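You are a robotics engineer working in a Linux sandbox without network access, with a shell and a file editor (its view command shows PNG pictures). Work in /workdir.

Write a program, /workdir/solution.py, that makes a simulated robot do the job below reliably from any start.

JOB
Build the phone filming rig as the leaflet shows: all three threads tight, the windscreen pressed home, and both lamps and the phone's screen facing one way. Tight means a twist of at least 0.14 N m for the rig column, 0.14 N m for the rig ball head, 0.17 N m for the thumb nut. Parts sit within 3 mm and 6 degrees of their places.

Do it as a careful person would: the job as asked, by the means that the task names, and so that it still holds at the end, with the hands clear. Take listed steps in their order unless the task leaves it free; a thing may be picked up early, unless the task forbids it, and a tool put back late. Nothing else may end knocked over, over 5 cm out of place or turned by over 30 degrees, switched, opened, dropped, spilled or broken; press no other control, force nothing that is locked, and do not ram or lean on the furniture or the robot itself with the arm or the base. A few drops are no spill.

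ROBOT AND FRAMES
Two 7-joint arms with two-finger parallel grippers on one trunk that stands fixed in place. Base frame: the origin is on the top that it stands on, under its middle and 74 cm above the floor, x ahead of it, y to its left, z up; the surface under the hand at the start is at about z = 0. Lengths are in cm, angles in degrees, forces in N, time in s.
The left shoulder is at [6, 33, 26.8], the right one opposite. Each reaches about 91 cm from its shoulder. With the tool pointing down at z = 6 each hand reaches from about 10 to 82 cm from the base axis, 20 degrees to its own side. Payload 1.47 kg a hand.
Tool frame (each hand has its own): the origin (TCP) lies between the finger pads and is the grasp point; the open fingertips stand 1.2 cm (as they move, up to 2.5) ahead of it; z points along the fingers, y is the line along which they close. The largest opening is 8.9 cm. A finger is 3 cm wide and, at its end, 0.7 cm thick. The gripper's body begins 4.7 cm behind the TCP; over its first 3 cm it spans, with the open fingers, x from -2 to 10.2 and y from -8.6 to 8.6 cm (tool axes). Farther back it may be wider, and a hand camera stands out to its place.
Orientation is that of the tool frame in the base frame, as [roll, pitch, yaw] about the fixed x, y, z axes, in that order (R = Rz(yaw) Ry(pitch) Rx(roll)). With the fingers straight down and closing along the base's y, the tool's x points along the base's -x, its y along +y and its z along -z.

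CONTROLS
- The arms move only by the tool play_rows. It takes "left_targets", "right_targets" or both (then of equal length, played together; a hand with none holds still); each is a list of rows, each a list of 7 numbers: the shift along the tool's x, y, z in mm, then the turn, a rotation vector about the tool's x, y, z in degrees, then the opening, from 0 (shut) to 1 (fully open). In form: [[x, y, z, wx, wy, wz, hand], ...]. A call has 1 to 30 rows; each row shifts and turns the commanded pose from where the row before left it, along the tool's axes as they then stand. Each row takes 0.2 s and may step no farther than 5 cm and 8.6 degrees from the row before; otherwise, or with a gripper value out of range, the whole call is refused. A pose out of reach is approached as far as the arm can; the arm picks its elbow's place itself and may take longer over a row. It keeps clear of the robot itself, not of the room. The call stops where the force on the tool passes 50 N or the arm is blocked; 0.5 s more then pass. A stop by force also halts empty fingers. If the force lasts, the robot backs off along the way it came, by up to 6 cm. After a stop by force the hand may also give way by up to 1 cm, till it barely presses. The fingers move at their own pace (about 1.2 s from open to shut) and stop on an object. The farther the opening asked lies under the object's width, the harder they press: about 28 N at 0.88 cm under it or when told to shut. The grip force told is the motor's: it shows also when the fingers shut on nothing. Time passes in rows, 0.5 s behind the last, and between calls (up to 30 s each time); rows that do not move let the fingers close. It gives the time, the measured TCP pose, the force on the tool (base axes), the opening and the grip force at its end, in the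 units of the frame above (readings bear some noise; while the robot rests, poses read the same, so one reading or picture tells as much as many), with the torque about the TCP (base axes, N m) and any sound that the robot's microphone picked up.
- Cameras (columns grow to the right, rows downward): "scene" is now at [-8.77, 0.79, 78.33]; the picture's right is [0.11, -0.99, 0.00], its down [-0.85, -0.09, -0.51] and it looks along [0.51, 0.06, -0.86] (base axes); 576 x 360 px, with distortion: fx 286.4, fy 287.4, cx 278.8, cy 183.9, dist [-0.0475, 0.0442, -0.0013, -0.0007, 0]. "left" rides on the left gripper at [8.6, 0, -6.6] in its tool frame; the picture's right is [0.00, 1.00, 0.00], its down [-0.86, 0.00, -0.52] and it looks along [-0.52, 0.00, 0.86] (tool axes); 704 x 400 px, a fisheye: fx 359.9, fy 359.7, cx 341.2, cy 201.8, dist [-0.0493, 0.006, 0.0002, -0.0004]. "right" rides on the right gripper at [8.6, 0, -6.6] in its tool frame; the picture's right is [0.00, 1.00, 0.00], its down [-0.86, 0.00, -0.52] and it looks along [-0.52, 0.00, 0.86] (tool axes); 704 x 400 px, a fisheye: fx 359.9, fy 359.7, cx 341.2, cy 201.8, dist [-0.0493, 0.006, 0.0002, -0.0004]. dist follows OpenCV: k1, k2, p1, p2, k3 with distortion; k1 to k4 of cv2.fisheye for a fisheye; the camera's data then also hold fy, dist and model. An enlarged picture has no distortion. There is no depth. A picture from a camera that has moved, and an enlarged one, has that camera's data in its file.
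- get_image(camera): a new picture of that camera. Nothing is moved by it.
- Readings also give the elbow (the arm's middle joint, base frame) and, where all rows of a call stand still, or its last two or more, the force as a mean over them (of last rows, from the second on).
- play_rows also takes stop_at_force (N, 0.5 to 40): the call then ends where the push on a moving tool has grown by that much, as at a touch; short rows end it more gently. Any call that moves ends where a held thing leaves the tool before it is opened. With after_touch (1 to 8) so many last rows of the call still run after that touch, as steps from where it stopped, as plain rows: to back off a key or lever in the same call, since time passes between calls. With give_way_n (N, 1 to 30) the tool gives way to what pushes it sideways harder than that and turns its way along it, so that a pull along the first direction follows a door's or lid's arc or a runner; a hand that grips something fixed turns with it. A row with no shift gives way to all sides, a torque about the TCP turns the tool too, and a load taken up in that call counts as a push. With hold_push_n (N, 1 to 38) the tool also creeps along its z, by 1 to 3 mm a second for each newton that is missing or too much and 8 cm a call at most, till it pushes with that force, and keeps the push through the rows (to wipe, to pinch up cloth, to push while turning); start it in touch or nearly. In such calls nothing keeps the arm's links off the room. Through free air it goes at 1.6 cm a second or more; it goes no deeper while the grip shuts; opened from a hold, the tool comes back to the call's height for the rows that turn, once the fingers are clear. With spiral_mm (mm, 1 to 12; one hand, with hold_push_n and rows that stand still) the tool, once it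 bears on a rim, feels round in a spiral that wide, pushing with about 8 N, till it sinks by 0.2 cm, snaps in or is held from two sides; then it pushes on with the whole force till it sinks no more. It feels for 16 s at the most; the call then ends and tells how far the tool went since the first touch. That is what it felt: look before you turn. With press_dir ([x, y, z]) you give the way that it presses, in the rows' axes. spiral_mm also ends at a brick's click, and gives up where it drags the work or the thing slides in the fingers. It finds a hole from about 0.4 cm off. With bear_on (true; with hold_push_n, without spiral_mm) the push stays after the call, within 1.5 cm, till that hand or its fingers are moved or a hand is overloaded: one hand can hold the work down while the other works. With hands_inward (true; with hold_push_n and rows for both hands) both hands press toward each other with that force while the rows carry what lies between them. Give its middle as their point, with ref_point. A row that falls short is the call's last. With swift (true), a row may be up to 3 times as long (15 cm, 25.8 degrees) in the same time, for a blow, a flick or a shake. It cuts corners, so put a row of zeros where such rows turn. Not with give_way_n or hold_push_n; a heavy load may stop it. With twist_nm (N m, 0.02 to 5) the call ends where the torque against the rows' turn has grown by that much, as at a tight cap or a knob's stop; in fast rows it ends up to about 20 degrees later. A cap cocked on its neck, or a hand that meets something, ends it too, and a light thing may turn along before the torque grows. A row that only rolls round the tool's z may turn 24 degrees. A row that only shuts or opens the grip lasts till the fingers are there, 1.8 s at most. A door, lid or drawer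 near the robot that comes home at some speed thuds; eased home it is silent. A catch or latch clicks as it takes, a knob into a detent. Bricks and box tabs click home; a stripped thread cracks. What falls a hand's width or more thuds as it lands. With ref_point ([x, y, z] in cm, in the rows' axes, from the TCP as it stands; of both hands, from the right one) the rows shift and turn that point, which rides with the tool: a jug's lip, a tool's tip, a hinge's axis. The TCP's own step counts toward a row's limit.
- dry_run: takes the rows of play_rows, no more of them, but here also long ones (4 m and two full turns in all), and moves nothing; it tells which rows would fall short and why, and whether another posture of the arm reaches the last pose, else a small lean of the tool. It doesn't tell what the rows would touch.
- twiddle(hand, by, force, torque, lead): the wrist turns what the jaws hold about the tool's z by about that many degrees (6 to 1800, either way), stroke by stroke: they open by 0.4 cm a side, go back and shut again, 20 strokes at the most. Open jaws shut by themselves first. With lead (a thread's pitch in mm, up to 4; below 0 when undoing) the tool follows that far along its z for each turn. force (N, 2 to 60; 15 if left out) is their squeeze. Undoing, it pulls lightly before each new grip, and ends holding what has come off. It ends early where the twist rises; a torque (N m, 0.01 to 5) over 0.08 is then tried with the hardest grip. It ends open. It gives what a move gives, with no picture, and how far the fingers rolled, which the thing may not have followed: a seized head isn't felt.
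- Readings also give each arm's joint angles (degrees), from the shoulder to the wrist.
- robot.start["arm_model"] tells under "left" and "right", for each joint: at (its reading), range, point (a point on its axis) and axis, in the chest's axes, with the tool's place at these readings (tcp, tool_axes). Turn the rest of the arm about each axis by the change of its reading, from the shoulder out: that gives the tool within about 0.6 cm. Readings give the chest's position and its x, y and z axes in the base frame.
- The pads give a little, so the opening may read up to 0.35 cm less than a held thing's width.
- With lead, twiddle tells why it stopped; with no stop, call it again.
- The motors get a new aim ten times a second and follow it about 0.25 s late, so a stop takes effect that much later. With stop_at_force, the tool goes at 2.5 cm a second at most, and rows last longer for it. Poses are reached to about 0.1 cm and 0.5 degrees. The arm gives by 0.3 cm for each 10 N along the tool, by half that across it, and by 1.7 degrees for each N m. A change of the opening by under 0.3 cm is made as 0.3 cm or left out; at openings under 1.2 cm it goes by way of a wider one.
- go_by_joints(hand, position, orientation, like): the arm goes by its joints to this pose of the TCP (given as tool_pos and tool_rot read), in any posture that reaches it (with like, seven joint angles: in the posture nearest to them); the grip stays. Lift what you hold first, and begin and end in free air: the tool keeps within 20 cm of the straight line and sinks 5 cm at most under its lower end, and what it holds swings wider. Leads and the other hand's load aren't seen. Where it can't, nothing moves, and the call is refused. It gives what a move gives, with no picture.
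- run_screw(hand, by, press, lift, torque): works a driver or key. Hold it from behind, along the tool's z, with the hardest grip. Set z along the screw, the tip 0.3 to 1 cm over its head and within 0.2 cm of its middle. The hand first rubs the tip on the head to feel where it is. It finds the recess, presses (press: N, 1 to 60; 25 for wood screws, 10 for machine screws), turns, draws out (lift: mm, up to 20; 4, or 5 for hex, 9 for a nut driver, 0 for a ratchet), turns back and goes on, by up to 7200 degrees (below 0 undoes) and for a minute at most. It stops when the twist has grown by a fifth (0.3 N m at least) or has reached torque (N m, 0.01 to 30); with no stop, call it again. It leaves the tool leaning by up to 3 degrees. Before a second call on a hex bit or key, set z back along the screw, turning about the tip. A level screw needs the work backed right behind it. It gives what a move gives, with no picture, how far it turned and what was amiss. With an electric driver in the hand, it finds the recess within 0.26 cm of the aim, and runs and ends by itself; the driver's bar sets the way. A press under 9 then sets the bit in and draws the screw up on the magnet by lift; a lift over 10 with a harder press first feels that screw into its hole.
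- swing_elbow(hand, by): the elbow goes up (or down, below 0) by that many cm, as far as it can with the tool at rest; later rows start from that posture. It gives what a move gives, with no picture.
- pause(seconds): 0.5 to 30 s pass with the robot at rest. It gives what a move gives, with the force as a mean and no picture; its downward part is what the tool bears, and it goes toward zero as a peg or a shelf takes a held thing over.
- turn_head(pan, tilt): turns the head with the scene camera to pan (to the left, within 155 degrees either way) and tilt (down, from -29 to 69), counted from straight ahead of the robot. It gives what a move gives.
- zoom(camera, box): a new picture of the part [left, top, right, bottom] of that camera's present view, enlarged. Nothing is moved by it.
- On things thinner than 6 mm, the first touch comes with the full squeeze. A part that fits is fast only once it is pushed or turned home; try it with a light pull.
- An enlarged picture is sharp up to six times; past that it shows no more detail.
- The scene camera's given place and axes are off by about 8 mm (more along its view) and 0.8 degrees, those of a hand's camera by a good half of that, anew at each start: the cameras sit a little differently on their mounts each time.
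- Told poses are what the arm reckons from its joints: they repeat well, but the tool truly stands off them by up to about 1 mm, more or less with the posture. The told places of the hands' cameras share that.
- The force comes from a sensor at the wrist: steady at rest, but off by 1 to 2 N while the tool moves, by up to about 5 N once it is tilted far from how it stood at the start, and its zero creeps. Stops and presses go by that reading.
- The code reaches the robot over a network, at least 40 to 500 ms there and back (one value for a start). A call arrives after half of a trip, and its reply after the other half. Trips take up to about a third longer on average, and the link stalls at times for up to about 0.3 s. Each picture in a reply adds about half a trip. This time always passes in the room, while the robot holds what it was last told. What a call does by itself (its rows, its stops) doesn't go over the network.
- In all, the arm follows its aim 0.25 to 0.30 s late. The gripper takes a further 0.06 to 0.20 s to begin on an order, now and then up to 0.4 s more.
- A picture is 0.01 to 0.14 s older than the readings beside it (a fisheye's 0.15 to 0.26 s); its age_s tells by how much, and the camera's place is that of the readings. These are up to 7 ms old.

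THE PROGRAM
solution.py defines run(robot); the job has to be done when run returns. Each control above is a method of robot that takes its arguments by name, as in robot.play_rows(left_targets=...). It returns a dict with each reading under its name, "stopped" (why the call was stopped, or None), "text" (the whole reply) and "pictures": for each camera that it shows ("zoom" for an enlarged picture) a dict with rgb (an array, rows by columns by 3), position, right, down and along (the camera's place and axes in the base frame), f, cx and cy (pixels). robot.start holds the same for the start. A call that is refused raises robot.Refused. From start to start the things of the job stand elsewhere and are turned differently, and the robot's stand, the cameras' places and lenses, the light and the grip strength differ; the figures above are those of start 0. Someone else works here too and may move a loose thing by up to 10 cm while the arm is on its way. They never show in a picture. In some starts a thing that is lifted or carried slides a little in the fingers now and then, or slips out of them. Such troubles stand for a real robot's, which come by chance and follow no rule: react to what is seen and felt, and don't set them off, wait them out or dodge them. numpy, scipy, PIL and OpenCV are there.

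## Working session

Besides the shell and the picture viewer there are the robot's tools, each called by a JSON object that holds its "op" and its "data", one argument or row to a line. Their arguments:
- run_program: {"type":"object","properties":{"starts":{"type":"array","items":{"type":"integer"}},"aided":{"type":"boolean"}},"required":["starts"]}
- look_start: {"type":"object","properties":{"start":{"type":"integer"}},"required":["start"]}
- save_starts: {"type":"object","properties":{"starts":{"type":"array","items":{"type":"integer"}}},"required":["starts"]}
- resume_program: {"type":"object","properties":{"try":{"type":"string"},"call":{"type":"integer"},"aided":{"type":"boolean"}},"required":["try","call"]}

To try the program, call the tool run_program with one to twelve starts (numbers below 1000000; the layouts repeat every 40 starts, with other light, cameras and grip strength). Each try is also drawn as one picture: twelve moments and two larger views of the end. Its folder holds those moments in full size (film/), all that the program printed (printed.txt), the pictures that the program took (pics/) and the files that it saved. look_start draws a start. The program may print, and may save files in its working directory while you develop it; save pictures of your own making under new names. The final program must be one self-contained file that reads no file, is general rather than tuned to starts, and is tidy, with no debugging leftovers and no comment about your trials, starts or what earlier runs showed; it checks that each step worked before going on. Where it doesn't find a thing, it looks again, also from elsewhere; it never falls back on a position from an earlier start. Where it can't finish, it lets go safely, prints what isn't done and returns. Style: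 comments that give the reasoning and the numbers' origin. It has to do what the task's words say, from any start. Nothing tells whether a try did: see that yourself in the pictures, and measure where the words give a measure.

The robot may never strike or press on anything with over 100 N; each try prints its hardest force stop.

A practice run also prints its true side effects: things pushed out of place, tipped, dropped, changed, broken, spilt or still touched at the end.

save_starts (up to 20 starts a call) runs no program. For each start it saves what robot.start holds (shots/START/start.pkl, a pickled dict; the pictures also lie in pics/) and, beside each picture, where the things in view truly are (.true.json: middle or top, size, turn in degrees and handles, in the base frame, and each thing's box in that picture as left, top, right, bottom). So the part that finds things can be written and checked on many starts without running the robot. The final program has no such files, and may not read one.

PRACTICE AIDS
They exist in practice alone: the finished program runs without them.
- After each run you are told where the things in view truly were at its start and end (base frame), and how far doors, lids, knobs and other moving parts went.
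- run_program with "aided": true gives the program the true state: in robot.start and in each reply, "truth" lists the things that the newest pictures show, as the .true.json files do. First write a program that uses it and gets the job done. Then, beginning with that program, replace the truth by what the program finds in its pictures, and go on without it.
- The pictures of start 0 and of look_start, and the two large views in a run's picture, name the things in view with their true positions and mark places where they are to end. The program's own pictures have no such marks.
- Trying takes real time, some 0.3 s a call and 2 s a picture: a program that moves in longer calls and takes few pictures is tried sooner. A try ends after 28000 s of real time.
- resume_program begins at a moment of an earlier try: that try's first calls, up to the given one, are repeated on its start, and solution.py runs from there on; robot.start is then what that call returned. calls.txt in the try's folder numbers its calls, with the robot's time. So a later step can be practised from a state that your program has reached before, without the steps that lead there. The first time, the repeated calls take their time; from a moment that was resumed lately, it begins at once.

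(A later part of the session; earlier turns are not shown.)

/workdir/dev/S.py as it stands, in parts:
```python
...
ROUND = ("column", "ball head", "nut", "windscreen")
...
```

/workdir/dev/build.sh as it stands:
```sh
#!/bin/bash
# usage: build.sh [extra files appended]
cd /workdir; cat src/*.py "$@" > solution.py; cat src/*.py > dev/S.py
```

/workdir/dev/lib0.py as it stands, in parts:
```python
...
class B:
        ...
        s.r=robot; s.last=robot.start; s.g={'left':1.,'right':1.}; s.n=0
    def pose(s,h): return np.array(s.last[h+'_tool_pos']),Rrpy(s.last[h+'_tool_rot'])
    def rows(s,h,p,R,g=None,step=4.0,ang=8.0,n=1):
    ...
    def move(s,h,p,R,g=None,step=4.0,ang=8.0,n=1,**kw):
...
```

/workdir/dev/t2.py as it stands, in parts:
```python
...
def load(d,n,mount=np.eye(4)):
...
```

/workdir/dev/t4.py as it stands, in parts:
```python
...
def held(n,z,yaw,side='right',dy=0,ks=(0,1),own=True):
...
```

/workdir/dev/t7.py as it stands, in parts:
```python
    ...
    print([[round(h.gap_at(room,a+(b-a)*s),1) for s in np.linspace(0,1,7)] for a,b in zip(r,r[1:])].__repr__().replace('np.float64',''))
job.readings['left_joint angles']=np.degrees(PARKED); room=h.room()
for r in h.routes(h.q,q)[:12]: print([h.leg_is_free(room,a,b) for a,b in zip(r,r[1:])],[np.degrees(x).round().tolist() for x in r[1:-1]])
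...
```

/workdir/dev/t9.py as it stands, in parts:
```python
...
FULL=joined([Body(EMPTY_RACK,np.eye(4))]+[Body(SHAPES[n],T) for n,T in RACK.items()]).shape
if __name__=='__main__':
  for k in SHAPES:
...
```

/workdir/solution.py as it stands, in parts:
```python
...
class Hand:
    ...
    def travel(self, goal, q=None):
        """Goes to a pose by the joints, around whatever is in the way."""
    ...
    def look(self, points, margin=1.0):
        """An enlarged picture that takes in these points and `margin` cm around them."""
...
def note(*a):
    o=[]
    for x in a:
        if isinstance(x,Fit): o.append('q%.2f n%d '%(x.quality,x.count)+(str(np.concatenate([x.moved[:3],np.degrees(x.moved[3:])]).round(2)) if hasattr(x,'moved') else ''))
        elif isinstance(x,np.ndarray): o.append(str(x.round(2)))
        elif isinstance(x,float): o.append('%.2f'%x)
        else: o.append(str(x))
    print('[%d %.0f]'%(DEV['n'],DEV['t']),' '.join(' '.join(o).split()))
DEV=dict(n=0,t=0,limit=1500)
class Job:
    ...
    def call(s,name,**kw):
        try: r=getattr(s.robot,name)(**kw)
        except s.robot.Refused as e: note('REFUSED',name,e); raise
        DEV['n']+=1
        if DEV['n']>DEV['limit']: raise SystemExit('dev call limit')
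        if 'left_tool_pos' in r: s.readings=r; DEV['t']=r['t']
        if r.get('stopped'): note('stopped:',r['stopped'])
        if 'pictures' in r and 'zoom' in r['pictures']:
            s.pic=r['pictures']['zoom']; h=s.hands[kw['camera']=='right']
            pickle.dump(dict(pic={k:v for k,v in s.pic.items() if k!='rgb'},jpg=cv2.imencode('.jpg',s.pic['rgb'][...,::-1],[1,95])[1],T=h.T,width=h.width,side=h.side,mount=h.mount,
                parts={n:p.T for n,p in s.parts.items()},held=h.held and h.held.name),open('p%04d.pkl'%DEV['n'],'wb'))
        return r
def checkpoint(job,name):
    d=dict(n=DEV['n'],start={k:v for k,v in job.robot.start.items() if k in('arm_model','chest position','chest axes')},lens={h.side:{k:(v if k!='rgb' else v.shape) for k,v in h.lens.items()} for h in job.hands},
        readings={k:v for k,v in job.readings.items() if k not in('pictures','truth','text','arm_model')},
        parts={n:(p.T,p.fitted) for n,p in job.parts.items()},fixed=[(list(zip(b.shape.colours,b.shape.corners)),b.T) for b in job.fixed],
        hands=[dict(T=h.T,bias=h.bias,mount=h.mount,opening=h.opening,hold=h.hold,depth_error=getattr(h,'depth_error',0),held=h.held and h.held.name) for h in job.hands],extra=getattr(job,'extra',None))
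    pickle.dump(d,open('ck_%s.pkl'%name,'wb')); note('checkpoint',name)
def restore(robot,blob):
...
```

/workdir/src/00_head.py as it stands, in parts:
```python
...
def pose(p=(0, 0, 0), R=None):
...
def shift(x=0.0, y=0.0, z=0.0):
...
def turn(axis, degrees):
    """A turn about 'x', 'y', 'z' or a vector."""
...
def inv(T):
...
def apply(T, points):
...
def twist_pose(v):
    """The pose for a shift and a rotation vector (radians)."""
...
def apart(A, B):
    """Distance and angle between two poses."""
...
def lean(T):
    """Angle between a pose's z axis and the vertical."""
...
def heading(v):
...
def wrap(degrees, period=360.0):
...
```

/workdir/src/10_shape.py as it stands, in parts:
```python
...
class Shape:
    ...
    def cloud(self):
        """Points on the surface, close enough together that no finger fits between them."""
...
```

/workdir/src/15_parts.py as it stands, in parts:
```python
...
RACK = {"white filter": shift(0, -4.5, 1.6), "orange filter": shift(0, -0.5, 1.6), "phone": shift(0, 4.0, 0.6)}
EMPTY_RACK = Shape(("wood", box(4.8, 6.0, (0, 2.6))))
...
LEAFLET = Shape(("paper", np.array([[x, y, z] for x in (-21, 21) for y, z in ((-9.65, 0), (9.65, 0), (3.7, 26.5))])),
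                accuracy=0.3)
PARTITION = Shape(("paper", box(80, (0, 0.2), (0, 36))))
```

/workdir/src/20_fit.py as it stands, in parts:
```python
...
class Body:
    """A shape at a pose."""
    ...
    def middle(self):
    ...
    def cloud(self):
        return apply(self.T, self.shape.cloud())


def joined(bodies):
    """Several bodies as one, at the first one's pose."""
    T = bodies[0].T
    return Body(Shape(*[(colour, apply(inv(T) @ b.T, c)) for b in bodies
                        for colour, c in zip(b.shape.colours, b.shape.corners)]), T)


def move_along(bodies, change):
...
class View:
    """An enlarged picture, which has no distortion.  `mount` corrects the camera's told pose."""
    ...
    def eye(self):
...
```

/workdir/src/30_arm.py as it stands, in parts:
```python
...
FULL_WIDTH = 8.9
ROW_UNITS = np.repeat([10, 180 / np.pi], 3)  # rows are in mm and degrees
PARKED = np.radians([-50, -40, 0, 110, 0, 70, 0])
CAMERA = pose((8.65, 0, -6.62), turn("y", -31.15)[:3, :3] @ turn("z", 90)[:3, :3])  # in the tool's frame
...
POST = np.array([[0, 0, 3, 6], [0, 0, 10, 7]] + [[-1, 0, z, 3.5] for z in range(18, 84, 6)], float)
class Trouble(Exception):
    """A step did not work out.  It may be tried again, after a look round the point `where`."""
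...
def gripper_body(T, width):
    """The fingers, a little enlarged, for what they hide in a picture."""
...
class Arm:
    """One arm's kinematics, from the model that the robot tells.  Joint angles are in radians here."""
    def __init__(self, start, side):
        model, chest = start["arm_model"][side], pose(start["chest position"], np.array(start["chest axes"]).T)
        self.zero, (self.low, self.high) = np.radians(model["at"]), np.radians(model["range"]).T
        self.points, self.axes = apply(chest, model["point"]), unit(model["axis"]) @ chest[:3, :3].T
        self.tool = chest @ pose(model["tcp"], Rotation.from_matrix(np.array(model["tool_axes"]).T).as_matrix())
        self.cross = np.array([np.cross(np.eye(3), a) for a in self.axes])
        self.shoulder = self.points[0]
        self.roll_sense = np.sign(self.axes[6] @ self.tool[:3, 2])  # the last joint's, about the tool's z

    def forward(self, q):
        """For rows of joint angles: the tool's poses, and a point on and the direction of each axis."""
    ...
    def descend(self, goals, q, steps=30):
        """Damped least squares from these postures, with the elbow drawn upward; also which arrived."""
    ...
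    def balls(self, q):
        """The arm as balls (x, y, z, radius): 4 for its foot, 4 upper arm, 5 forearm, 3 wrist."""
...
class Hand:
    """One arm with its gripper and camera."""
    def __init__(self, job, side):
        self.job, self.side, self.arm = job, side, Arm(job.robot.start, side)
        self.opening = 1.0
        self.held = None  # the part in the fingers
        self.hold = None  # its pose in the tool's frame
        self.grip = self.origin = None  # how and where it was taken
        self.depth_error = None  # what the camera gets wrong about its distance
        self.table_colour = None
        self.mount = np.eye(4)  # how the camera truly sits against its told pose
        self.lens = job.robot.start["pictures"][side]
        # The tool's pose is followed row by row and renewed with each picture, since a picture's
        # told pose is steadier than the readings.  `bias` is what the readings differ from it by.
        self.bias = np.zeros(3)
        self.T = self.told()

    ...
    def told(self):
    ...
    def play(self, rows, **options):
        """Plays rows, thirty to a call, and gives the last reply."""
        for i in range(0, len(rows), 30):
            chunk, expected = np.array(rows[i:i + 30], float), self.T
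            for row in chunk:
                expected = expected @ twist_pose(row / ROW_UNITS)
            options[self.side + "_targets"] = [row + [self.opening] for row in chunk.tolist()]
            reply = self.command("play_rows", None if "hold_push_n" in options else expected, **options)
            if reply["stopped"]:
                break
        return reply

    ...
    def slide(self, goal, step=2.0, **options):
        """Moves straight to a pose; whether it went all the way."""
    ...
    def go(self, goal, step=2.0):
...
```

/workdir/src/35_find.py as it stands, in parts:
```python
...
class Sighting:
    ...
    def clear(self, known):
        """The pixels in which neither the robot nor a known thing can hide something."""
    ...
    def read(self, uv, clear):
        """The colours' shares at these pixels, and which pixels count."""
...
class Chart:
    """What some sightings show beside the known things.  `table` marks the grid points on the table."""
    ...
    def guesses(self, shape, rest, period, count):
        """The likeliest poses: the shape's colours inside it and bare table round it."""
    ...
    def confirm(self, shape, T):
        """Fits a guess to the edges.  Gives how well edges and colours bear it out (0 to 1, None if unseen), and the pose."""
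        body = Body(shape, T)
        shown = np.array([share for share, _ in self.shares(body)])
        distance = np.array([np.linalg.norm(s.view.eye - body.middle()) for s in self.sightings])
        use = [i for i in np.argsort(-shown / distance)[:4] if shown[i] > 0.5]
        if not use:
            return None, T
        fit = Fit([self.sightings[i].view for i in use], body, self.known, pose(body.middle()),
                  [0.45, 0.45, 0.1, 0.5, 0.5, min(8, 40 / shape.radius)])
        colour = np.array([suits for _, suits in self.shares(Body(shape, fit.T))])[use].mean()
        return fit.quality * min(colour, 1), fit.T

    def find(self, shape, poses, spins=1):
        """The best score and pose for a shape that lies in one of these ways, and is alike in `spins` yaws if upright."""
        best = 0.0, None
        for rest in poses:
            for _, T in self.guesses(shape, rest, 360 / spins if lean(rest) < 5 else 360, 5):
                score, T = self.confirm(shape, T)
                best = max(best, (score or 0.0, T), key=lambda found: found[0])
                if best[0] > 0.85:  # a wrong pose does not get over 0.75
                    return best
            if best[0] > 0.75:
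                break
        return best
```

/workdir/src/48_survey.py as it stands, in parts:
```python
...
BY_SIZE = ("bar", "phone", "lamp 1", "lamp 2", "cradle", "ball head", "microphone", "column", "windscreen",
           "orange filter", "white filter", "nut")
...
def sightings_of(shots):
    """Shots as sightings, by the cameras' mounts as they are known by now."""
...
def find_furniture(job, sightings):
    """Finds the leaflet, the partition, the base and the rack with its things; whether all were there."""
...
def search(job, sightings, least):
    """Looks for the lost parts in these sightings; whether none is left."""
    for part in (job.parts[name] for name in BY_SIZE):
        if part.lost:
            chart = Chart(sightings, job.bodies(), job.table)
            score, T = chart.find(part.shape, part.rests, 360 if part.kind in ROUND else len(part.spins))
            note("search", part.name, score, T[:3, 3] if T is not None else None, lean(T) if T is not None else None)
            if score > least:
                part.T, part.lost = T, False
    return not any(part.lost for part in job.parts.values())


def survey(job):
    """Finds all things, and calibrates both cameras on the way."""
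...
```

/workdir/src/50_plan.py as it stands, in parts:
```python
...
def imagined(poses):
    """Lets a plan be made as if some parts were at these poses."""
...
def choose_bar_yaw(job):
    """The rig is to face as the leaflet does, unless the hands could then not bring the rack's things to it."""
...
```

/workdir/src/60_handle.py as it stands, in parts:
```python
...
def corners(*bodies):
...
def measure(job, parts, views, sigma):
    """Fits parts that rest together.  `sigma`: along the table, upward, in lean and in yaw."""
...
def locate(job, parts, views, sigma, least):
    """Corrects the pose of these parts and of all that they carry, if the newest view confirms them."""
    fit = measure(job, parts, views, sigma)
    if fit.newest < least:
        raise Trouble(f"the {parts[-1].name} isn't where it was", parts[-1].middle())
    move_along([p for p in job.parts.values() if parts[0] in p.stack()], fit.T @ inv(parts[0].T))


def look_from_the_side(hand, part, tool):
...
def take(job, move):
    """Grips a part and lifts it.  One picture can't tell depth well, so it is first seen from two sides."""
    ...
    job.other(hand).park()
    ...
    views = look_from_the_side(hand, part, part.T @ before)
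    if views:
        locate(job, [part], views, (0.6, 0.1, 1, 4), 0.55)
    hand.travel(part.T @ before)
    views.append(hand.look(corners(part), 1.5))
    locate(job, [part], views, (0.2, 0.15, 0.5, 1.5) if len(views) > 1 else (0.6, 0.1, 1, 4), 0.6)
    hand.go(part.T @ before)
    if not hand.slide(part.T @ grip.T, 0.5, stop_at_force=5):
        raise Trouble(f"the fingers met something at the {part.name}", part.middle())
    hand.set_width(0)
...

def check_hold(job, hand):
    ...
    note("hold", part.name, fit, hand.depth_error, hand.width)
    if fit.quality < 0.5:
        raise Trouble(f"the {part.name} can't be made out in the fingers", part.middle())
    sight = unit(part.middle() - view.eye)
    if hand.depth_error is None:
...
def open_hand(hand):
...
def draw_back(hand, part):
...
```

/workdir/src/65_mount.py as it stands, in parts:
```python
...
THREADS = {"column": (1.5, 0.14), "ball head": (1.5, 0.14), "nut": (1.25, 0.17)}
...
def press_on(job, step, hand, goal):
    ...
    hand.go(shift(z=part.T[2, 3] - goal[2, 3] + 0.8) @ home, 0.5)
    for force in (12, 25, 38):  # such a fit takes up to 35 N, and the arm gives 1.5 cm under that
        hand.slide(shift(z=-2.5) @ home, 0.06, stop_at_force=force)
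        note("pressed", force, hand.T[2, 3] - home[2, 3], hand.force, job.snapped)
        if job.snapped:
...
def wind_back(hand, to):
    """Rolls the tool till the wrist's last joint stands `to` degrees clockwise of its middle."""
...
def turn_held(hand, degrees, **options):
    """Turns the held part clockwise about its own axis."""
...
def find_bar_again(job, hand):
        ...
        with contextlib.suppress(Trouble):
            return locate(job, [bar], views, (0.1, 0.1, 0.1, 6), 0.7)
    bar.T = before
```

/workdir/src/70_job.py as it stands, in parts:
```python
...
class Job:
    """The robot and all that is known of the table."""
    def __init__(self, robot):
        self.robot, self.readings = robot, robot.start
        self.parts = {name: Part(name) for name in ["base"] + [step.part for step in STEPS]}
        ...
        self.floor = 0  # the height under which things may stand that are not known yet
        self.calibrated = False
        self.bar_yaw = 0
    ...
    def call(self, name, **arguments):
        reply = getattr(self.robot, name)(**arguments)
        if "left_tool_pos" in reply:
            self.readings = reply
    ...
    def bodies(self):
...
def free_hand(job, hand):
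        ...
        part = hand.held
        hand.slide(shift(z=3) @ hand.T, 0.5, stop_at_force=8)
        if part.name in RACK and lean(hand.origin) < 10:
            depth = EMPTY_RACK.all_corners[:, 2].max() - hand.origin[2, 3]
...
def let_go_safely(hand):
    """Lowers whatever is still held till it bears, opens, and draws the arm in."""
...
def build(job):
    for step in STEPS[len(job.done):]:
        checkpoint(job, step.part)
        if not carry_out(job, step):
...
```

```bash
cd /workdir && cat > dev/ed.py <<'EOF'
def sub(f,a,b):
    f='/workdir/src/'+f; s=open(f).read(); assert s.count(a)==1,(f,a,s.count(a)); open(f,'w').write(s.replace(a,b))
EOF
cd dev && python3 - <<'EOF'
from ed import sub
sub('60_handle.py','''    if fit.quality < 0.5:
        raise Trouble(f"the {part.name} can't be made out in the fingers", part.middle())
''','''    if fit.quality < 0.5:  # nothing is learnt, and the sense of touch has to do
        return
''')
sub('65_mount.py','''    for force in (12, 25, 38):  # such a fit takes up to 35 N, and the arm gives 1.5 cm under that
        hand.slide(shift(z=-2.5) @ home, 0.06, stop_at_force=force)
''','''    if hand.slide(shift(z=-0.7) @ home, 0.1, stop_at_force=3):
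        raise Trouble("the windscreen isn't on the microphone", goal[:3, 3])
    for force in (10, 17, 24, 31, 38):  # such a fit takes up to 35 N
        hand.play(np.zeros((12, 6)), hold_push_n=force)
''')
sub('70_job.py','''        hand.slide(shift(z=3) @ hand.T, 0.5, stop_at_force=8)
        if part.name in RACK and lean(hand.origin) < 10:''','''        if not hand.slide(shift(z=3) @ hand.T, 0.4, stop_at_force=8):  # it is caught, so it won't fall
            open_hand(hand)
            draw_back(hand, part)
        elif part.name in RACK and lean(hand.origin) < 10:''')
EOF
cd /workdir; cp dev/devlib.py dev/devlib_old.py; cat > dev/devlib.py <<'EOF'

import pickle,base64,zlib,time
np.set_printoptions(suppress=True,linewidth=250)
DEV=dict(n=0,t=0,limit=3000,save=True,quiet=False)
LOG=[]
def note(*a):
    o=[]
    for x in a:
        if isinstance(x,Fit): o.append('q%.2f n%d '%(x.quality,x.count)+(str(np.concatenate([x.moved[:3],np.degrees(x.moved[3:])]).round(2)) if hasattr(x,'moved') else ''))
        elif isinstance(x,np.ndarray): o.append(str(x.round(2)))
        elif isinstance(x,float): o.append('%.2f'%x)
        else: o.append(str(x))
    line='[%d %.0f] '%(DEV['n'],DEV['t'])+' '.join(' '.join(o).split())
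    if DEV['save']: open('log.txt','a').write(line+'\n')
    elif not DEV['quiet']: print(line)
    LOG.append(line)
_print=print
def print(*a,**k):
    if DEV['save']: note('PRINT',*a)
    _print(*a,**k)
_call=Job.call
def dev_call(s,name,**kw):
    try: r=_call(s,name,**kw)
    except s.robot.Refused as e: note('REFUSED',name,e); raise
    DEV['n']+=1
    if DEV['n']>DEV['limit']: raise SystemExit('dev call limit')
    DEV['t']=r.get('t',DEV['t'])
    if r.get('stopped') and 'changed by as much' not in r['stopped']: note('stopped:',r['stopped'])
    for l in r['text'].splitlines():
        if l.startswith('heard'): note(l)
    if DEV['save'] and 'zoom' in r.get('pictures',{}):
        pic=r['pictures']['zoom']; h=s.hands[kw['camera']=='right']
        pickle.dump(dict(pic={k:v for k,v in pic.items() if k!='rgb'},jpg=cv2.imencode('.jpg',pic['rgb'][...,::-1],[1,96])[1],T=h.T,width=h.width,side=h.side,mount=h.mount,q=[g.q for g in s.hands],
            parts={n:p.T for n,p in s.parts.items() if not p.lost},held=h.held and h.held.name),open('p%04d.pkl'%DEV['n'],'wb'))
    return r
Job.call=dev_call
def checkpoint(job,name):
    if not DEV['save']: return
    d=dict(n=DEV['n'],start={k:v for k,v in job.robot.start.items() if k in('arm_model','chest position','chest axes')},lens={h.side:{k:(v if k!='rgb' else v.shape) for k,v in h.lens.items()} for h in job.hands},
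        readings={k:v for k,v in job.readings.items() if k not in('pictures','truth','text','arm_model')},
        parts={n:(p.T,p.on and p.on.name,p.lost) for n,p in job.parts.items()},fixed=[b.T for b in job.fixed],job={k:getattr(job,k) for k in('table','floor','calibrated','bar_yaw','done')},
        hands=[{k:getattr(h,k) for k in('T','bias','mount','opening','table_colour')} for h in job.hands])
    pickle.dump(d,open('ck_%s.pkl'%name.replace(' ',''),'wb')); note('checkpoint',name)
def restore(robot,blob):
    d=pickle.loads(zlib.decompress(base64.b64decode(blob)))
    class Rb:
        def __getattr__(s,k): return getattr(robot,k)
    rb=Rb(); rb.start={**d['readings'],**d['start'],'pictures':{s:{**l,'rgb':np.zeros(l['rgb'],np.uint8)} for s,l in d['lens'].items()}}
    job=Job(rb); DEV['n']=d['n']; job.__dict__.update(d['job'])
    for n,(T,on,lost) in d['parts'].items(): p=job.parts[n]; p.T,p.on,p.lost=T,on and job.parts[on],lost
    job.fixed=[Body(s,T) for s,T in zip((LEAFLET,EMPTY_RACK,PARTITION),d['fixed'])]
    for h,s in zip(job.hands,d['hands']): h.__dict__.update(s)
    return job
EOF
cat > dev/offl.py <<'EOF'
import sys,glob,os; sys.path.insert(0,'/workdir/dev')
for _f in sorted(glob.glob('/workdir/src/*.py'))+['/workdir/dev/devlib.py']: exec(compile(open(_f).read(),_f,'exec'))
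DEV['save']=False
ALL=pickle.load(open('/workdir/dev/allT.pkl','rb'))
class FakeRobot:
    class Refused(Exception): pass
    def __init__(s,n): s.start=pickle.load(open(f'/workdir/shots/{n}/start.pkl','rb'))
def load_ck(f): return restore(FakeRobot(0),base64.b64encode(zlib.compress(open(f,'rb').read())))
NAMES={'cross bar':'bar','video lamp':'lamp','white lamp filter':'white filter','orange lamp filter':'orange filter','phone cradle':'cradle','teal phone':'phone','rig microphone':'microphone','rig column':'column','rig ball head':'ball head','thumb nut':'nut','foam windscreen':'windscreen','weighted rig base':'base'}
def from_truth(job,truth):
    for t in truth:
        if t['name']=='leaflet':
            if t['centre'][0]<85: leaf=Body(LEAFLET,shift(*t['centre'][:2])@turn('z',t['yaw']))
            continue
        n=NAMES[t['name']]
        if n=='lamp': n='lamp 1' if job.parts['lamp 1'].lost else 'lamp 2'
        p=job.parts[n]; T=pose(t['centre'])@turn('z',t['yaw']+(90 if n=='windscreen' else 0))@turn('x',t['tilt'])@shift(*-p.shape.middle)
        if n=='ball head': T=T@shift(-.45,0,0)
        T[2,3]+=(-apply(T,p.shape.all_corners)[:,2].min()) if n not in RACK else 0
        p.T,p.lost=T,False
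    job.fixed=[leaf,Body(EMPTY_RACK,job.parts['orange filter'].T@shift(0,.5,-1.6)),Body(PARTITION,leaf.T@shift(y=12))]
    L=apply(inv(leaf.T),np.dstack([GRID,0*GRID[...,0]])); b=job.parts['base'].T[:2,3]
    job.table=(L[...,1]<11)&(GRID[...,0]>0)&(abs(GRID[...,1]-b[1])<45); job.calibrated=True
    for foot in [np.zeros(3)]+[h.arm.shoulder for h in job.hands]: job.table&=np.linalg.norm(GRID-foot[:2],axis=2)>8
def truth_job(n,robot=None):
    job=Job(robot or FakeRobot(n%40)); from_truth(job,ALL[n%40]); return job
EOF
cat > dev/fake.py <<'EOF'
"""kinematic fake: fake.py layouts..."""
import offl
from offl import *
class Kin(FakeRobot):
    def __init__(s,n):
        super().__init__(n); s.r={k:v for k,v in s.start.items() if k not in('pictures',)}; s.arm={h:Arm(s.start,h) for h in('left','right')}; s.r['t']=0; s.job=None; s.bad=[]
        s.q={h:np.radians(s.r[h+'_joint angles']) for h in s.arm}; s.sync()
    def sync(s,**k):
        for h,a in s.arm.items():
            T=a.forward(s.q[h][None])[0][0]; s.r[h+'_tool_pos']=T[:3,3].tolist(); s.r[h+'_tool_rot']=Rotation.from_matrix(T[:3,:3]).as_euler('xyz',degrees=True).tolist(); s.r[h+'_joint angles']=np.degrees(s.q[h]).tolist()
        return {**s.r,'stopped':None,'text':'',**k}
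    def pause(s,seconds): s.r['t']+=seconds+.3; return s.sync()
    def go_by_joints(s,hand,position,orientation,like):
        T=pose(position,Rotation.from_euler('xyz',orientation,degrees=True).as_matrix()); q,ok=s.arm[hand].descend(T[None],np.radians(like)[None],6)
        s.r['t']+=1.5+abs(q[0]-s.q[hand]).max(); s.q[hand]=q[0]; return s.sync()
    def play_rows(s,**k):
        for h,a in s.arm.items():
            rows=k.get(h+'_targets')
            if rows:
                T=a.forward(s.q[h][None])[0][0]; q=s.q[h][None]
                for i,r in enumerate(rows):
                    T=T@twist_pose(np.array(r[:6])/ROW_UNITS)
                    if i%6==5 or i==len(rows)-1:
                        q,ok=a.descend(T[None],q,6)
                        if not ok[0]: s.bad.append('short'); note('SHORT',h,T[:3,3],np.degrees(q[0]).round())
                s.q[h]=q[0]; w=rows[-1][6]*FULL_WIDTH; hand=s.job.hands[h=='right']
                s.r[h+'_width']=max(w,s.job.move.grip.width) if s.job.move and s.job.move.hand is hand else w; s.r['t']+=.2*len(rows)+.8
        return s.sync()
class DummyFit:
    def __init__(s,views,body,*a): s.T=body.T; s.quality=s.newest=1.
class DV: pass
def zoom(s,c,h):
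    v=DV(); v.gripper=gripper_body(s.T,s.width); v.eye=(s.T@CAMERA)[:3,3]; s.job.robot.r['t']+=1.5; return v
def fasten(job,step,hand,goal):
    p=hand.held
    if p.name in THREADS:
        hand.go(shift(z=1.2)@goal@inv(hand.hold)); wind_back(hand,-170); turn_held(hand,320); wind_back(hand,0)
    else: hand.go(goal@inv(hand.hold))
    open_hand(hand); p.T=goal; draw_back(hand,p)
def fb(job,hand): job.parts['bar'].T=job.parts['bar'].T@turn('z',-8)
def la(job,p): note('LOOK AGAIN')
offl.Fit=DummyFit; Hand.zoom=zoom; offl.screw_on=offl.press_on=offl.set_in=fasten; offl.find_bar_again=fb; offl.look_again=la
_pd=offl.put_down
def pd(job,hand,goal):
    _s=Hand.slide
    def sl(s,g,step=2.,**o): return _s(s,shift(z=.5)@g if o.get('stop_at_force')==2.5 else g,step,**o)
    Hand.slide=sl
    try: _pd(job,hand,goal)
    finally: Hand.slide=_s
offl.put_down=pd
offl.print=lambda *a: note('PRINT',*a)
def one(n,verbose=False):
    DEV['quiet']=not verbose; DEV['n']=0; LOG.clear(); r=Kin(n); job=r.job=truth_job(n,r); t=time.time()
    for h in job.hands: r.q[h.side]=PARKED.copy()
    job.readings=r.sync()
    for h in job.hands: h.T=h.told()
    choose_bar_yaw(job); build(job)
    for h in job.hands: let_go_safely(h)
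    s=''
    for l in LOG:
        w=l.split('] ',1)[1].split()
        if w[0] in('FIT','SHIFT'):
            i=[x in('left','right') for x in w].index(True); s+=' %s%s:%s%.1f'%('>' if w[0]=='SHIFT' else '',''.join(x[:3] for x in w[1:i])[:4],w[i][0].upper(),float(w[i+1]))
        elif w[0] in('PRINT','SHORT'): s+=' {'+' '.join(w[1:])[:90]+'}'
    _print(n,'OK' if len(job.done)==12 else 'FAIL','%.0fs'%(time.time()-t),'yaw%d'%job.bar_yaw,s,flush=True); return job
_print=offl._print
if __name__=='__main__':
    for n in sys.argv[1:]: one(int(n),len(sys.argv)==2 and 'V' in os.environ)
EOF
export OMP_NUM_THREADS=1 OPENBLAS_NUM_THREADS=1; timeout 550 python3 dev/fake.py 0 1 2>&1 | tail -20
```

```text
    fit_part(job, step)
    ~~~~~~~~^^^^^^^^^^^
  File "/workdir/src/70_job.py", line 56, in fit_part
    prepare(job, step)
    ~~~~~~~^^^^^^^^^^^
  File "/workdir/src/70_job.py", line 45, in prepare
    take(job, job.move)
    ~~~~^^^^^^^^^^^^^^^
  File "/workdir/src/60_handle.py", line 42, in take
    locate(job, [part], views, (0.6, 0.1, 1, 4), 0.55)
    ~~~~~~^^^^^^^^^^^^^^^^^^^^^^^^^^^^^^^^^^^^^^^^^^^^
  File "/workdir/src/60_handle.py", line 21, in locate
    fit = measure(job, parts, views, sigma)
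  File "/workdir/src/60_handle.py", line 15, in measure
    note("measure", parts[-1].name, len(views), fit, fit.newest)
    ~~~~^^^^^^^^^^^^^^^^^^^^^^^^^^^^^^^^^^^^^^^^^^^^^^^^^^^^^^^^
  File "/workdir/dev/devlib.py", line 9, in note
    if isinstance(x,Fit): o.append('q%.2f n%d '%(x.quality,x.count)+(str(np.concatenate([x.moved[:3],np.degrees(x.moved[3:])]).round(2)) if hasattr(x,'moved') else ''))
                                                           ^^^^^^^
AttributeError: 'DummyFit' object has no attribute 'count'
```

```bash
cd /workdir && sed -i 's/s.T=body.T; s.quality=s.newest=1\./s.T=body.T; s.quality=s.newest=1.; s.count=0/' dev/fake.py; export OMP_NUM_THREADS=1 OPENBLAS_NUM_THREADS=1; timeout 550 python3 dev/fake.py 0 1 2>&1 | tail -20
```

```text
0 OK 34s yaw-89  >col:R1.9 col:R0.1 >balh:L1.9 balh:L0.1 >win:R2.2 bar:L1.5 nut:R1.3 lam1:R0.4 cra:L0.4 mic:L0.1 lam2:L1.4 win:R0.3 whif:L2.0 pho:R0.2 oraf:R1.9
1 OK 99s yaw-88  >col:R2.6 {Fitting the column: there is no free way for the arm.} >col:L3.0 col:L0.2 >balh:L1.5 balh:L0.1 >nut:R0.5 >cra:R2.2 >mic:R0.1 >lam2:R1.8 >lam1:L0.4 >win:R1.8 bar:R1.3 nut:L0.7 lam1:L0.3 cra:R0.1 mic:L0.1 lam2:R0.8 win:R0.4 whif:R3.3 pho:R0.4 oraf:R2.8
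```

```bash
cd /workdir && export OMP_NUM_THREADS=1 OPENBLAS_NUM_THREADS=1; (nohup python3 dev/fake.py $(seq 2 39) > dev/fake_out.txt 2>&1 &) ; cat > dev/sv.py <<'EOF'
import offl
from offl import *
from mont import mont
RUNS=sorted(glob.glob('/workdir/runs/019_start*'),key=lambda d:int(d.split('start')[1]))
def load_shots(d):
    n=int(d.split('start')[1]); r=pickle.load(open(d+'/survey.pkl','rb')); job=Job(FakeRobot(n%40)); shots=[]
    for x in r['views']:
        v=View(x['pic'],np.eye(4)); v.gripper=gripper_body(v.told@inv(CAMERA),x['width'])
        shots.append((job.hands[x['side']=='right'],v,np.concatenate([POST]+[h.arm.balls(q)[:13] for h,q in zip(job.hands,x['q'])])))
    return n,job,shots,r['mounts']
def errs(job,tr):
    o=[]
    for k,p in job.parts.items():
        if p.lost: o.append(k+' LOST'); continue
        t=min([q for q in tr.parts.values() if q.shape is p.shape],key=lambda q:np.linalg.norm(q.middle()-p.middle()))
        ax=2 if lean(p.T)>45 else 0; per=360 if ax==2 else 1 if p.kind in ROUND+('base',) else 360/len(p.spins)
        o.append('%s %.1f/%d'%(k[:3],np.linalg.norm((p.middle()-t.middle())[:2]),wrap(heading(p.T[:3,ax])-heading(t.T[:3,ax]),per)))
    for a,b in zip(job.fixed,tr.fixed): o.append('%.1f/%d'%apart(a.T,b.T))
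    return ' '.join(o)
if __name__=='__main__':
    ims=[]
    for d in RUNS[int(sys.argv[1]):int(sys.argv[2])]:
        n,job,shots,mounts=load_shots(d); tr=truth_job(n); t=time.time(); DEV['quiet']=True; LOG.clear()
        ok=find_furniture(job,sightings_of(shots)); e0=np.linalg.norm((job.parts['base'].T-tr.parts['base'].T)[:2,3])
        for h,m in zip(job.hands,mounts): h.mount=m
        job.calibrated=True; S=sightings_of(shots); ok2=find_furniture(job,S); ok3=search(job,S,.6)
        print(n,ok,'%.1f'%e0,ok2,ok3,'%.0fs'%(time.time()-t),' '.join([w for w in l.split()[3:] if w[0].isdigit() and '.' in w][0] for l in LOG if len(l.split())>3)); print('   ',errs(job,tr),flush=True)
        im=np.zeros(job.table.shape+(3,),np.uint8); im[job.table]=110
        for b in job.bodies():
            c=((b.cloud()[:,:2]-GRID[0,0])/CELL).round().astype(int); c=c[((c>=0)&(c<im.shape[:2])).all(1)]; im[tuple(c.T)]=(0,200,255)
        ims.append(np.ascontiguousarray(cv2.resize(im[::-1,::-1],None,fx=1.5,fy=1.5)))
    cv2.imwrite('/workdir/dev/v.png',np.vstack([np.hstack(ims[i:i+3]+[0*ims[0]]*(3-len(ims[i:i+3]))) for i in range(0,len(ims),3)]))
EOF
timeout 560 python3 dev/sv.py 0 8 2>&1 | tail -30
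```

```text
81 True 0.5 True True 16s 0.80 0.98 0.84 0.72 0.99 0.78 0.93 0.98 0.93 0.99 0.85 0.89 0.80 0.97 0.91
    bas 0.1/0 col 0.2/0 bal 0.1/0 bar 0.1/0 nut 0.1/0 lam 0.1/0 cra 0.0/0 mic 0.2/-2 lam 0.1/0 win 0.1/0 whi 0.1/0 pho 0.1/0 ora 0.1/0 0.1/0 0.1/0 1.0/1
82 True 0.0 True True 16s 0.82 1.04 0.78 0.76 0.98 0.77 0.92 0.92 0.92 0.99 0.82 0.85 0.70 0.99 0.84
    bas 0.1/0 col 0.5/0 bal 0.1/0 bar 0.1/0 nut 0.0/0 lam 0.1/0 cra 0.1/0 mic 0.1/-4 lam 0.1/0 win 0.0/0 whi 0.1/0 pho 0.1/0 ora 0.1/0 0.1/1 0.1/0 5.5/1
84 True 0.7 True True 14s 0.77 1.03 0.71 0.77 0.96 0.82 0.93 0.96 0.94 0.98 0.86 0.86 0.89 0.93 0.89
    bas 0.1/0 col 0.1/0 bal 0.1/0 bar 0.1/0 nut 0.1/0 lam 0.1/0 cra 0.1/0 mic 0.1/-5 lam 0.1/0 win 0.2/2 whi 0.1/0 pho 0.1/0 ora 0.1/0 0.2/1 0.1/0 6.8/2
90 True 1.1 True True 15s 0.76 0.95 0.72 0.77 0.94 0.79 0.88 1.00 0.94 0.99 0.83 0.83 0.81 0.96 0.83
    bas 0.1/0 col 0.1/0 bal 0.2/0 bar 0.1/0 nut 0.2/0 lam 0.1/-1 cra 0.1/0 mic 0.1/1 lam 0.1/0 win 0.1/0 whi 0.1/0 pho 0.1/0 ora 0.1/0 0.3/1 0.1/0 4.2/5
95 True 1.4 True True 14s 0.90 0.98 0.70 0.83 1.00 0.87 0.94 0.98 0.91 0.99 0.91 0.92 0.80 1.00 0.91
    bas 0.2/0 col 0.2/0 bal 0.1/0 bar 0.2/0 nut 0.2/0 lam 0.2/0 cra 0.1/0 mic 0.1/5 lam 0.1/0 win 0.2/0 whi 0.2/0 pho 0.2/0 ora 0.2/0 0.3/0 0.2/0 5.7/2
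101 True 0.6 True True 14s 0.80 1.00 0.74 0.71 0.91 0.75 0.92 0.98 0.96 1.00 0.86 0.86 0.89 0.99 0.83
    bas 0.1/0 col 0.2/0 bal 0.1/0 bar 0.2/0 nut 0.1/0 lam 0.0/0 cra 0.1/0 mic 0.1/12 lam 0.1/0 win 0.0/0 whi 0.0/0 pho 0.1/0 ora 0.0/0 0.2/0 0.0/0 1.8/2
104 True 0.5 True True 16s 0.88 0.96 0.75 0.64 0.99 0.82 0.93 0.91 0.91 1.00 0.87 0.89 0.90 0.85 0.86
    bas 0.1/0 col 0.1/0 bal 0.2/0 bar 0.0/0 nut 0.1/0 lam 0.2/0 cra 0.1/0 mic 0.2/-19 lam 0.1/0 win 0.5/178 whi 0.1/0 pho 0.1/0 ora 0.1/0 0.2/0 0.1/0 9.6/0
110 True 0.7 True True 17s 0.77 0.91 0.78 0.69 0.96 0.83 0.94 0.94 0.96 1.00 0.86 0.84 0.87 0.96 0.89
    bas 0.2/0 col 0.1/0 bal 0.2/0 bar 0.2/0 nut 0.2/0 lam 0.2/0 cra 0.2/0 mic 0.2/4 lam 0.2/0 win 0.2/0 whi 0.1/0 pho 0.1/0 ora 0.1/0 0.1/0 0.1/0 2.1/1
```

View /workdir/dev/v.png

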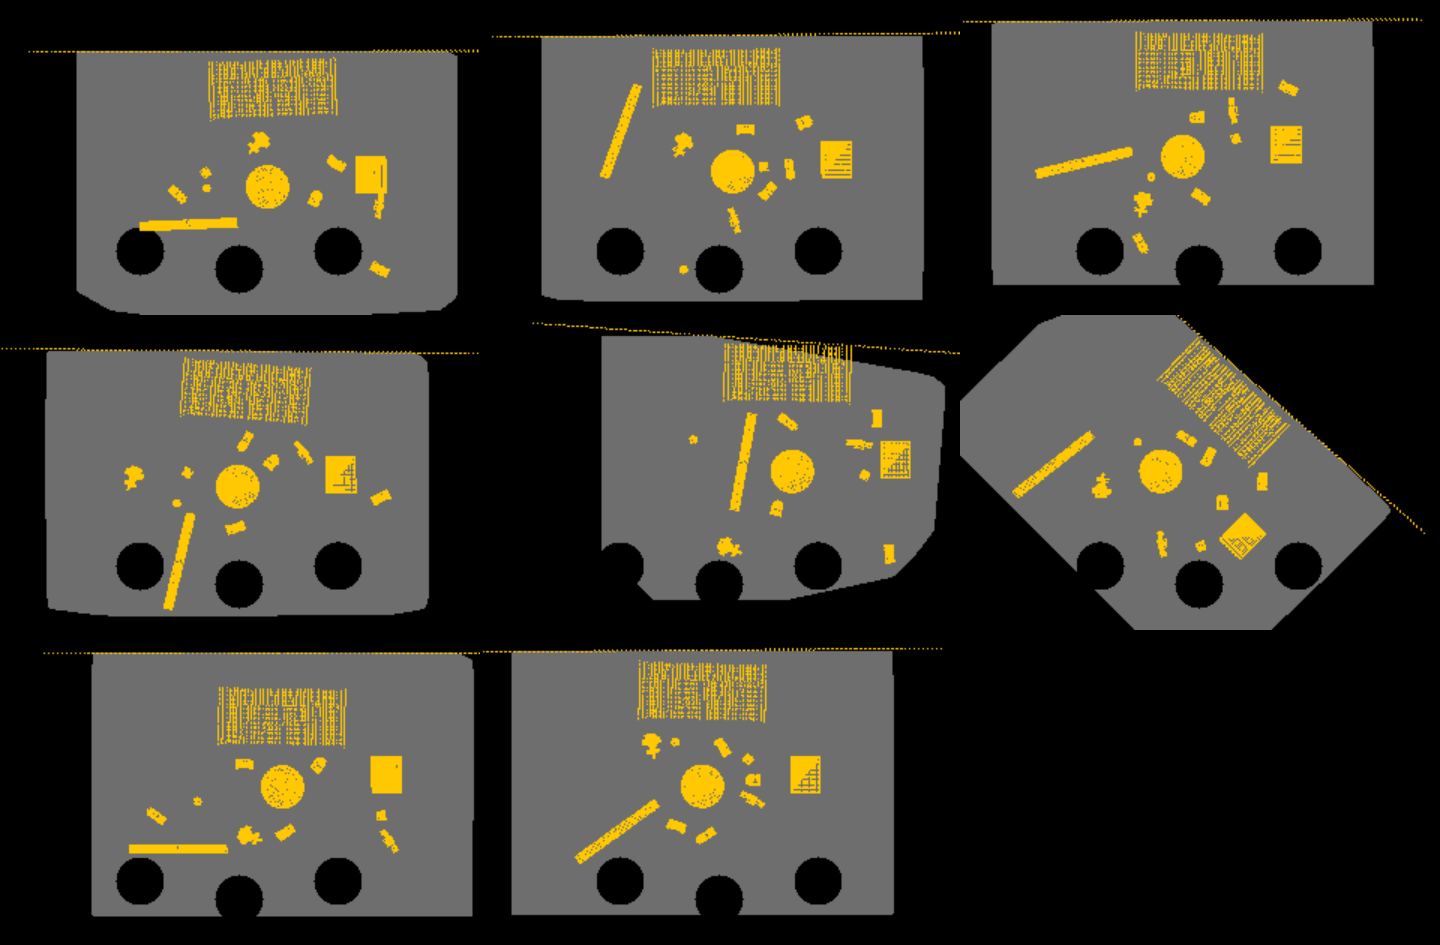

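```bash
cd /workdir && cat dev/fake_out.txt
```

```text
2 OK 90s yaw-91  >lam2:L0.1 >col:L3.1 col:R0.1 >balh:R1.7 balh:L0.1 >nut:L2.3 {Fitting the bar: there is no free way for the arm.} >nut:R2.7 {Fitting the bar: there is no free way for the arm.} >nut:R2.9 >mic:L0.1 >win:R1.8 bar:L1.3 nut:R0.7 lam1:R0.2 cra:L0.2 mic:L0.1 lam2:L0.7 win:R0.3 whif:R2.9 pho:R0.2 oraf:R2.2
```

```bash
cd /workdir/dev && python3 - <<'EOF'
from ed import sub
sub('20_fit.py','''        return apply(self.T, self.shape.cloud())
''','''        return apply(self.T, self.shape.cloud())

    def yaw_for(self, cm):
        """The turn about the vertical that moves the body's rim by so many cm."""
        return math.degrees(cm / np.linalg.norm((self.cloud() - self.middle())[:, :2], axis=1).max())

    def reversed(self):
        """Its pose when turned end for end on the table."""
        return pose(self.middle()) @ turn("z", 180) @ pose(-self.middle()) @ self.T
''')
sub('35_find.py','''                  [0.45, 0.45, 0.1, 0.5, 0.5, min(8, 40 / shape.radius)])''','''                  [0.45, 0.45, 0.1, 0.5, 0.5, body.yaw_for(0.6)])''')
sub('35_find.py','''        best = 0.0, None
        for rest in poses:
            for _, T in self.guesses(shape, rest, 360 / spins if lean(rest) < 5 else 360, 5):
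                score, T = self.confirm(shape, T)
                best = max(best, (score or 0.0, T), key=lambda found: found[0])
                if best[0] > 0.85:  # a wrong pose does not get over 0.75
                    return best
            if best[0] > 0.75:
                break
        return best
''','''        def better(best, T):
            score, T = self.confirm(shape, T)
            return (score, T) if score and score > best[0] else best

        best = 0.0, None
        for rest in poses:
            for _, T in self.guesses(shape, rest, 360 / spins if lean(rest) < 5 else 360, 5):
                if best[0] < 0.85:
                    best = better(best, T)
            if best[0] > 0.75:  # another thing does not get so far, but the same one end for end may
                break
        return better(best, Body(shape, best[1]).reversed()) if best[0] else best
''')
sub('48_survey.py','''    for part in (job.parts[name] for name in BY_SIZE):
        if part.lost:
            chart = Chart(sightings, job.bodies(), job.table)''','''    table = cv2.dilate(job.table.astype(np.uint8), np.ones((17, 17))) > 0  # shadows can eat into its outline
    for part in (job.parts[name] for name in BY_SIZE):
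        if part.lost:
            chart = Chart(sightings, job.bodies(), table)''')
sub('60_handle.py','''    if views:
        locate(job, [part], views, (0.6, 0.1, 1, 4), 0.55)
    hand.travel(part.T @ before)
    views.append(hand.look(corners(part), 1.5))
    locate(job, [part], views, (0.2, 0.15, 0.5, 1.5) if len(views) > 1 else (0.6, 0.1, 1, 4), 0.6)
''','''    roughly, finely = (0.6, 0.1, 1, part.yaw_for(0.4)), (0.2, 0.15, 0.5, part.yaw_for(0.1))
    if views:
        locate(job, [part], views, roughly, 0.55)
    hand.travel(part.T @ before)
    views.append(hand.look(corners(part), 1.5))
    seen = locate(job, [part], views, finely if len(views) > 1 else roughly, 0.6)
    if seen < 0.9 and (len(part.spins) == 1 or lean(part.T) > 45):  # some parts look much the same end for end
        with imagined({part: part.reversed()}):
            fit = measure(job, [part], views, roughly)
        if fit.quality > seen + 0.05:
            part.T = fit.T
            raise Trouble(f"the {part.name} is the other way round")
''')
sub('60_handle.py','''    """Corrects the pose of these parts and of all that they carry, if the newest view confirms them."""''','''    """Corrects the pose of these parts and of all that they carry, if the newest view bears it out."""''')
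sub('60_handle.py','''fit.T @ inv(parts[0].T))
''','''fit.T @ inv(parts[0].T))
    return fit.quality
''')
sub('65_mount.py','''            return locate(job, [bar], views, (0.1, 0.1, 0.1, 6), 0.7)
''','''            locate(job, [bar], views, (0.1, 0.1, 0.1, 6), 0.7)
            return
''')
EOF
cd /workdir; export OMP_NUM_THREADS=1 OPENBLAS_NUM_THREADS=1; timeout 560 python3 dev/sv.py 5 8 2>&1 | tail; dev/build.sh dev/devlib.py; python3 -m pyflakes solution.py 2>&1 | head; cat dev/fake_out.txt
```

```text
101 True 0.6 True True 16s 0.80 1.00 0.74 0.70 0.91 0.75 0.95 0.99 0.97 1.00 0.86 0.87 0.88 0.99 0.84
    bas 0.1/0 col 0.2/0 bal 0.1/0 bar 0.2/0 nut 0.1/0 lam 0.0/0 cra 0.1/0 mic 0.1/-2 lam 0.1/0 win 0.0/0 whi 0.0/0 pho 0.1/0 ora 0.0/0 0.3/0 0.0/0 1.8/2
104 True 0.5 True True 18s 0.88 0.96 0.75 0.63 0.99 0.82 0.94 0.90 0.91 1.00 0.87 0.93 0.90 1.00 0.86
    bas 0.1/0 col 0.1/0 bal 0.2/0 bar 0.0/0 nut 0.1/0 lam 0.2/0 cra 0.1/0 mic 0.1/0 lam 0.1/0 win 0.1/0 whi 0.1/0 pho 0.1/0 ora 0.1/0 0.2/0 0.1/0 9.6/0
110 True 0.7 True True 17s 0.77 0.91 0.78 0.82 0.96 0.83 0.94 0.94 0.96 1.00 0.86 0.84 0.87 0.96 0.91
    bas 0.2/0 col 0.1/0 bal 0.2/0 bar 0.2/0 nut 0.2/0 lam 0.2/0 cra 0.2/0 mic 0.2/-1 lam 0.2/0 win 0.2/0 whi 0.1/0 pho 0.1/0 ora 0.1/0 0.5/0 0.1/0 1.8/0
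python3.13: No module named pyflakes
2 OK 90s yaw-91  >lam2:L0.1 >col:L3.1 col:R0.1 >balh:R1.7 balh:L0.1 >nut:L2.3 {Fitting the bar: there is no free way for the arm.} >nut:R2.7 {Fitting the bar: there is no free way for the arm.} >nut:R2.9 >mic:L0.1 >win:R1.8 bar:L1.3 nut:R0.7 lam1:R0.2 cra:L0.2 mic:L0.1 lam2:L0.7 win:R0.3 whif:R2.9 pho:R0.2 oraf:R2.2
3 OK 63s yaw-89  >col:R2.0 col:R0.1 >balh:R1.6 balh:L0.1 >nut:L0.1 >cra:R0.1 >mic:R1.1 >win:R4.0 bar:R1.2 nut:L0.7 lam1:L0.4 cra:R0.4 mic:L0.1 lam2:L2.4 win:L0.3 whif:R2.3 pho:R0.2 oraf:R1.9
```

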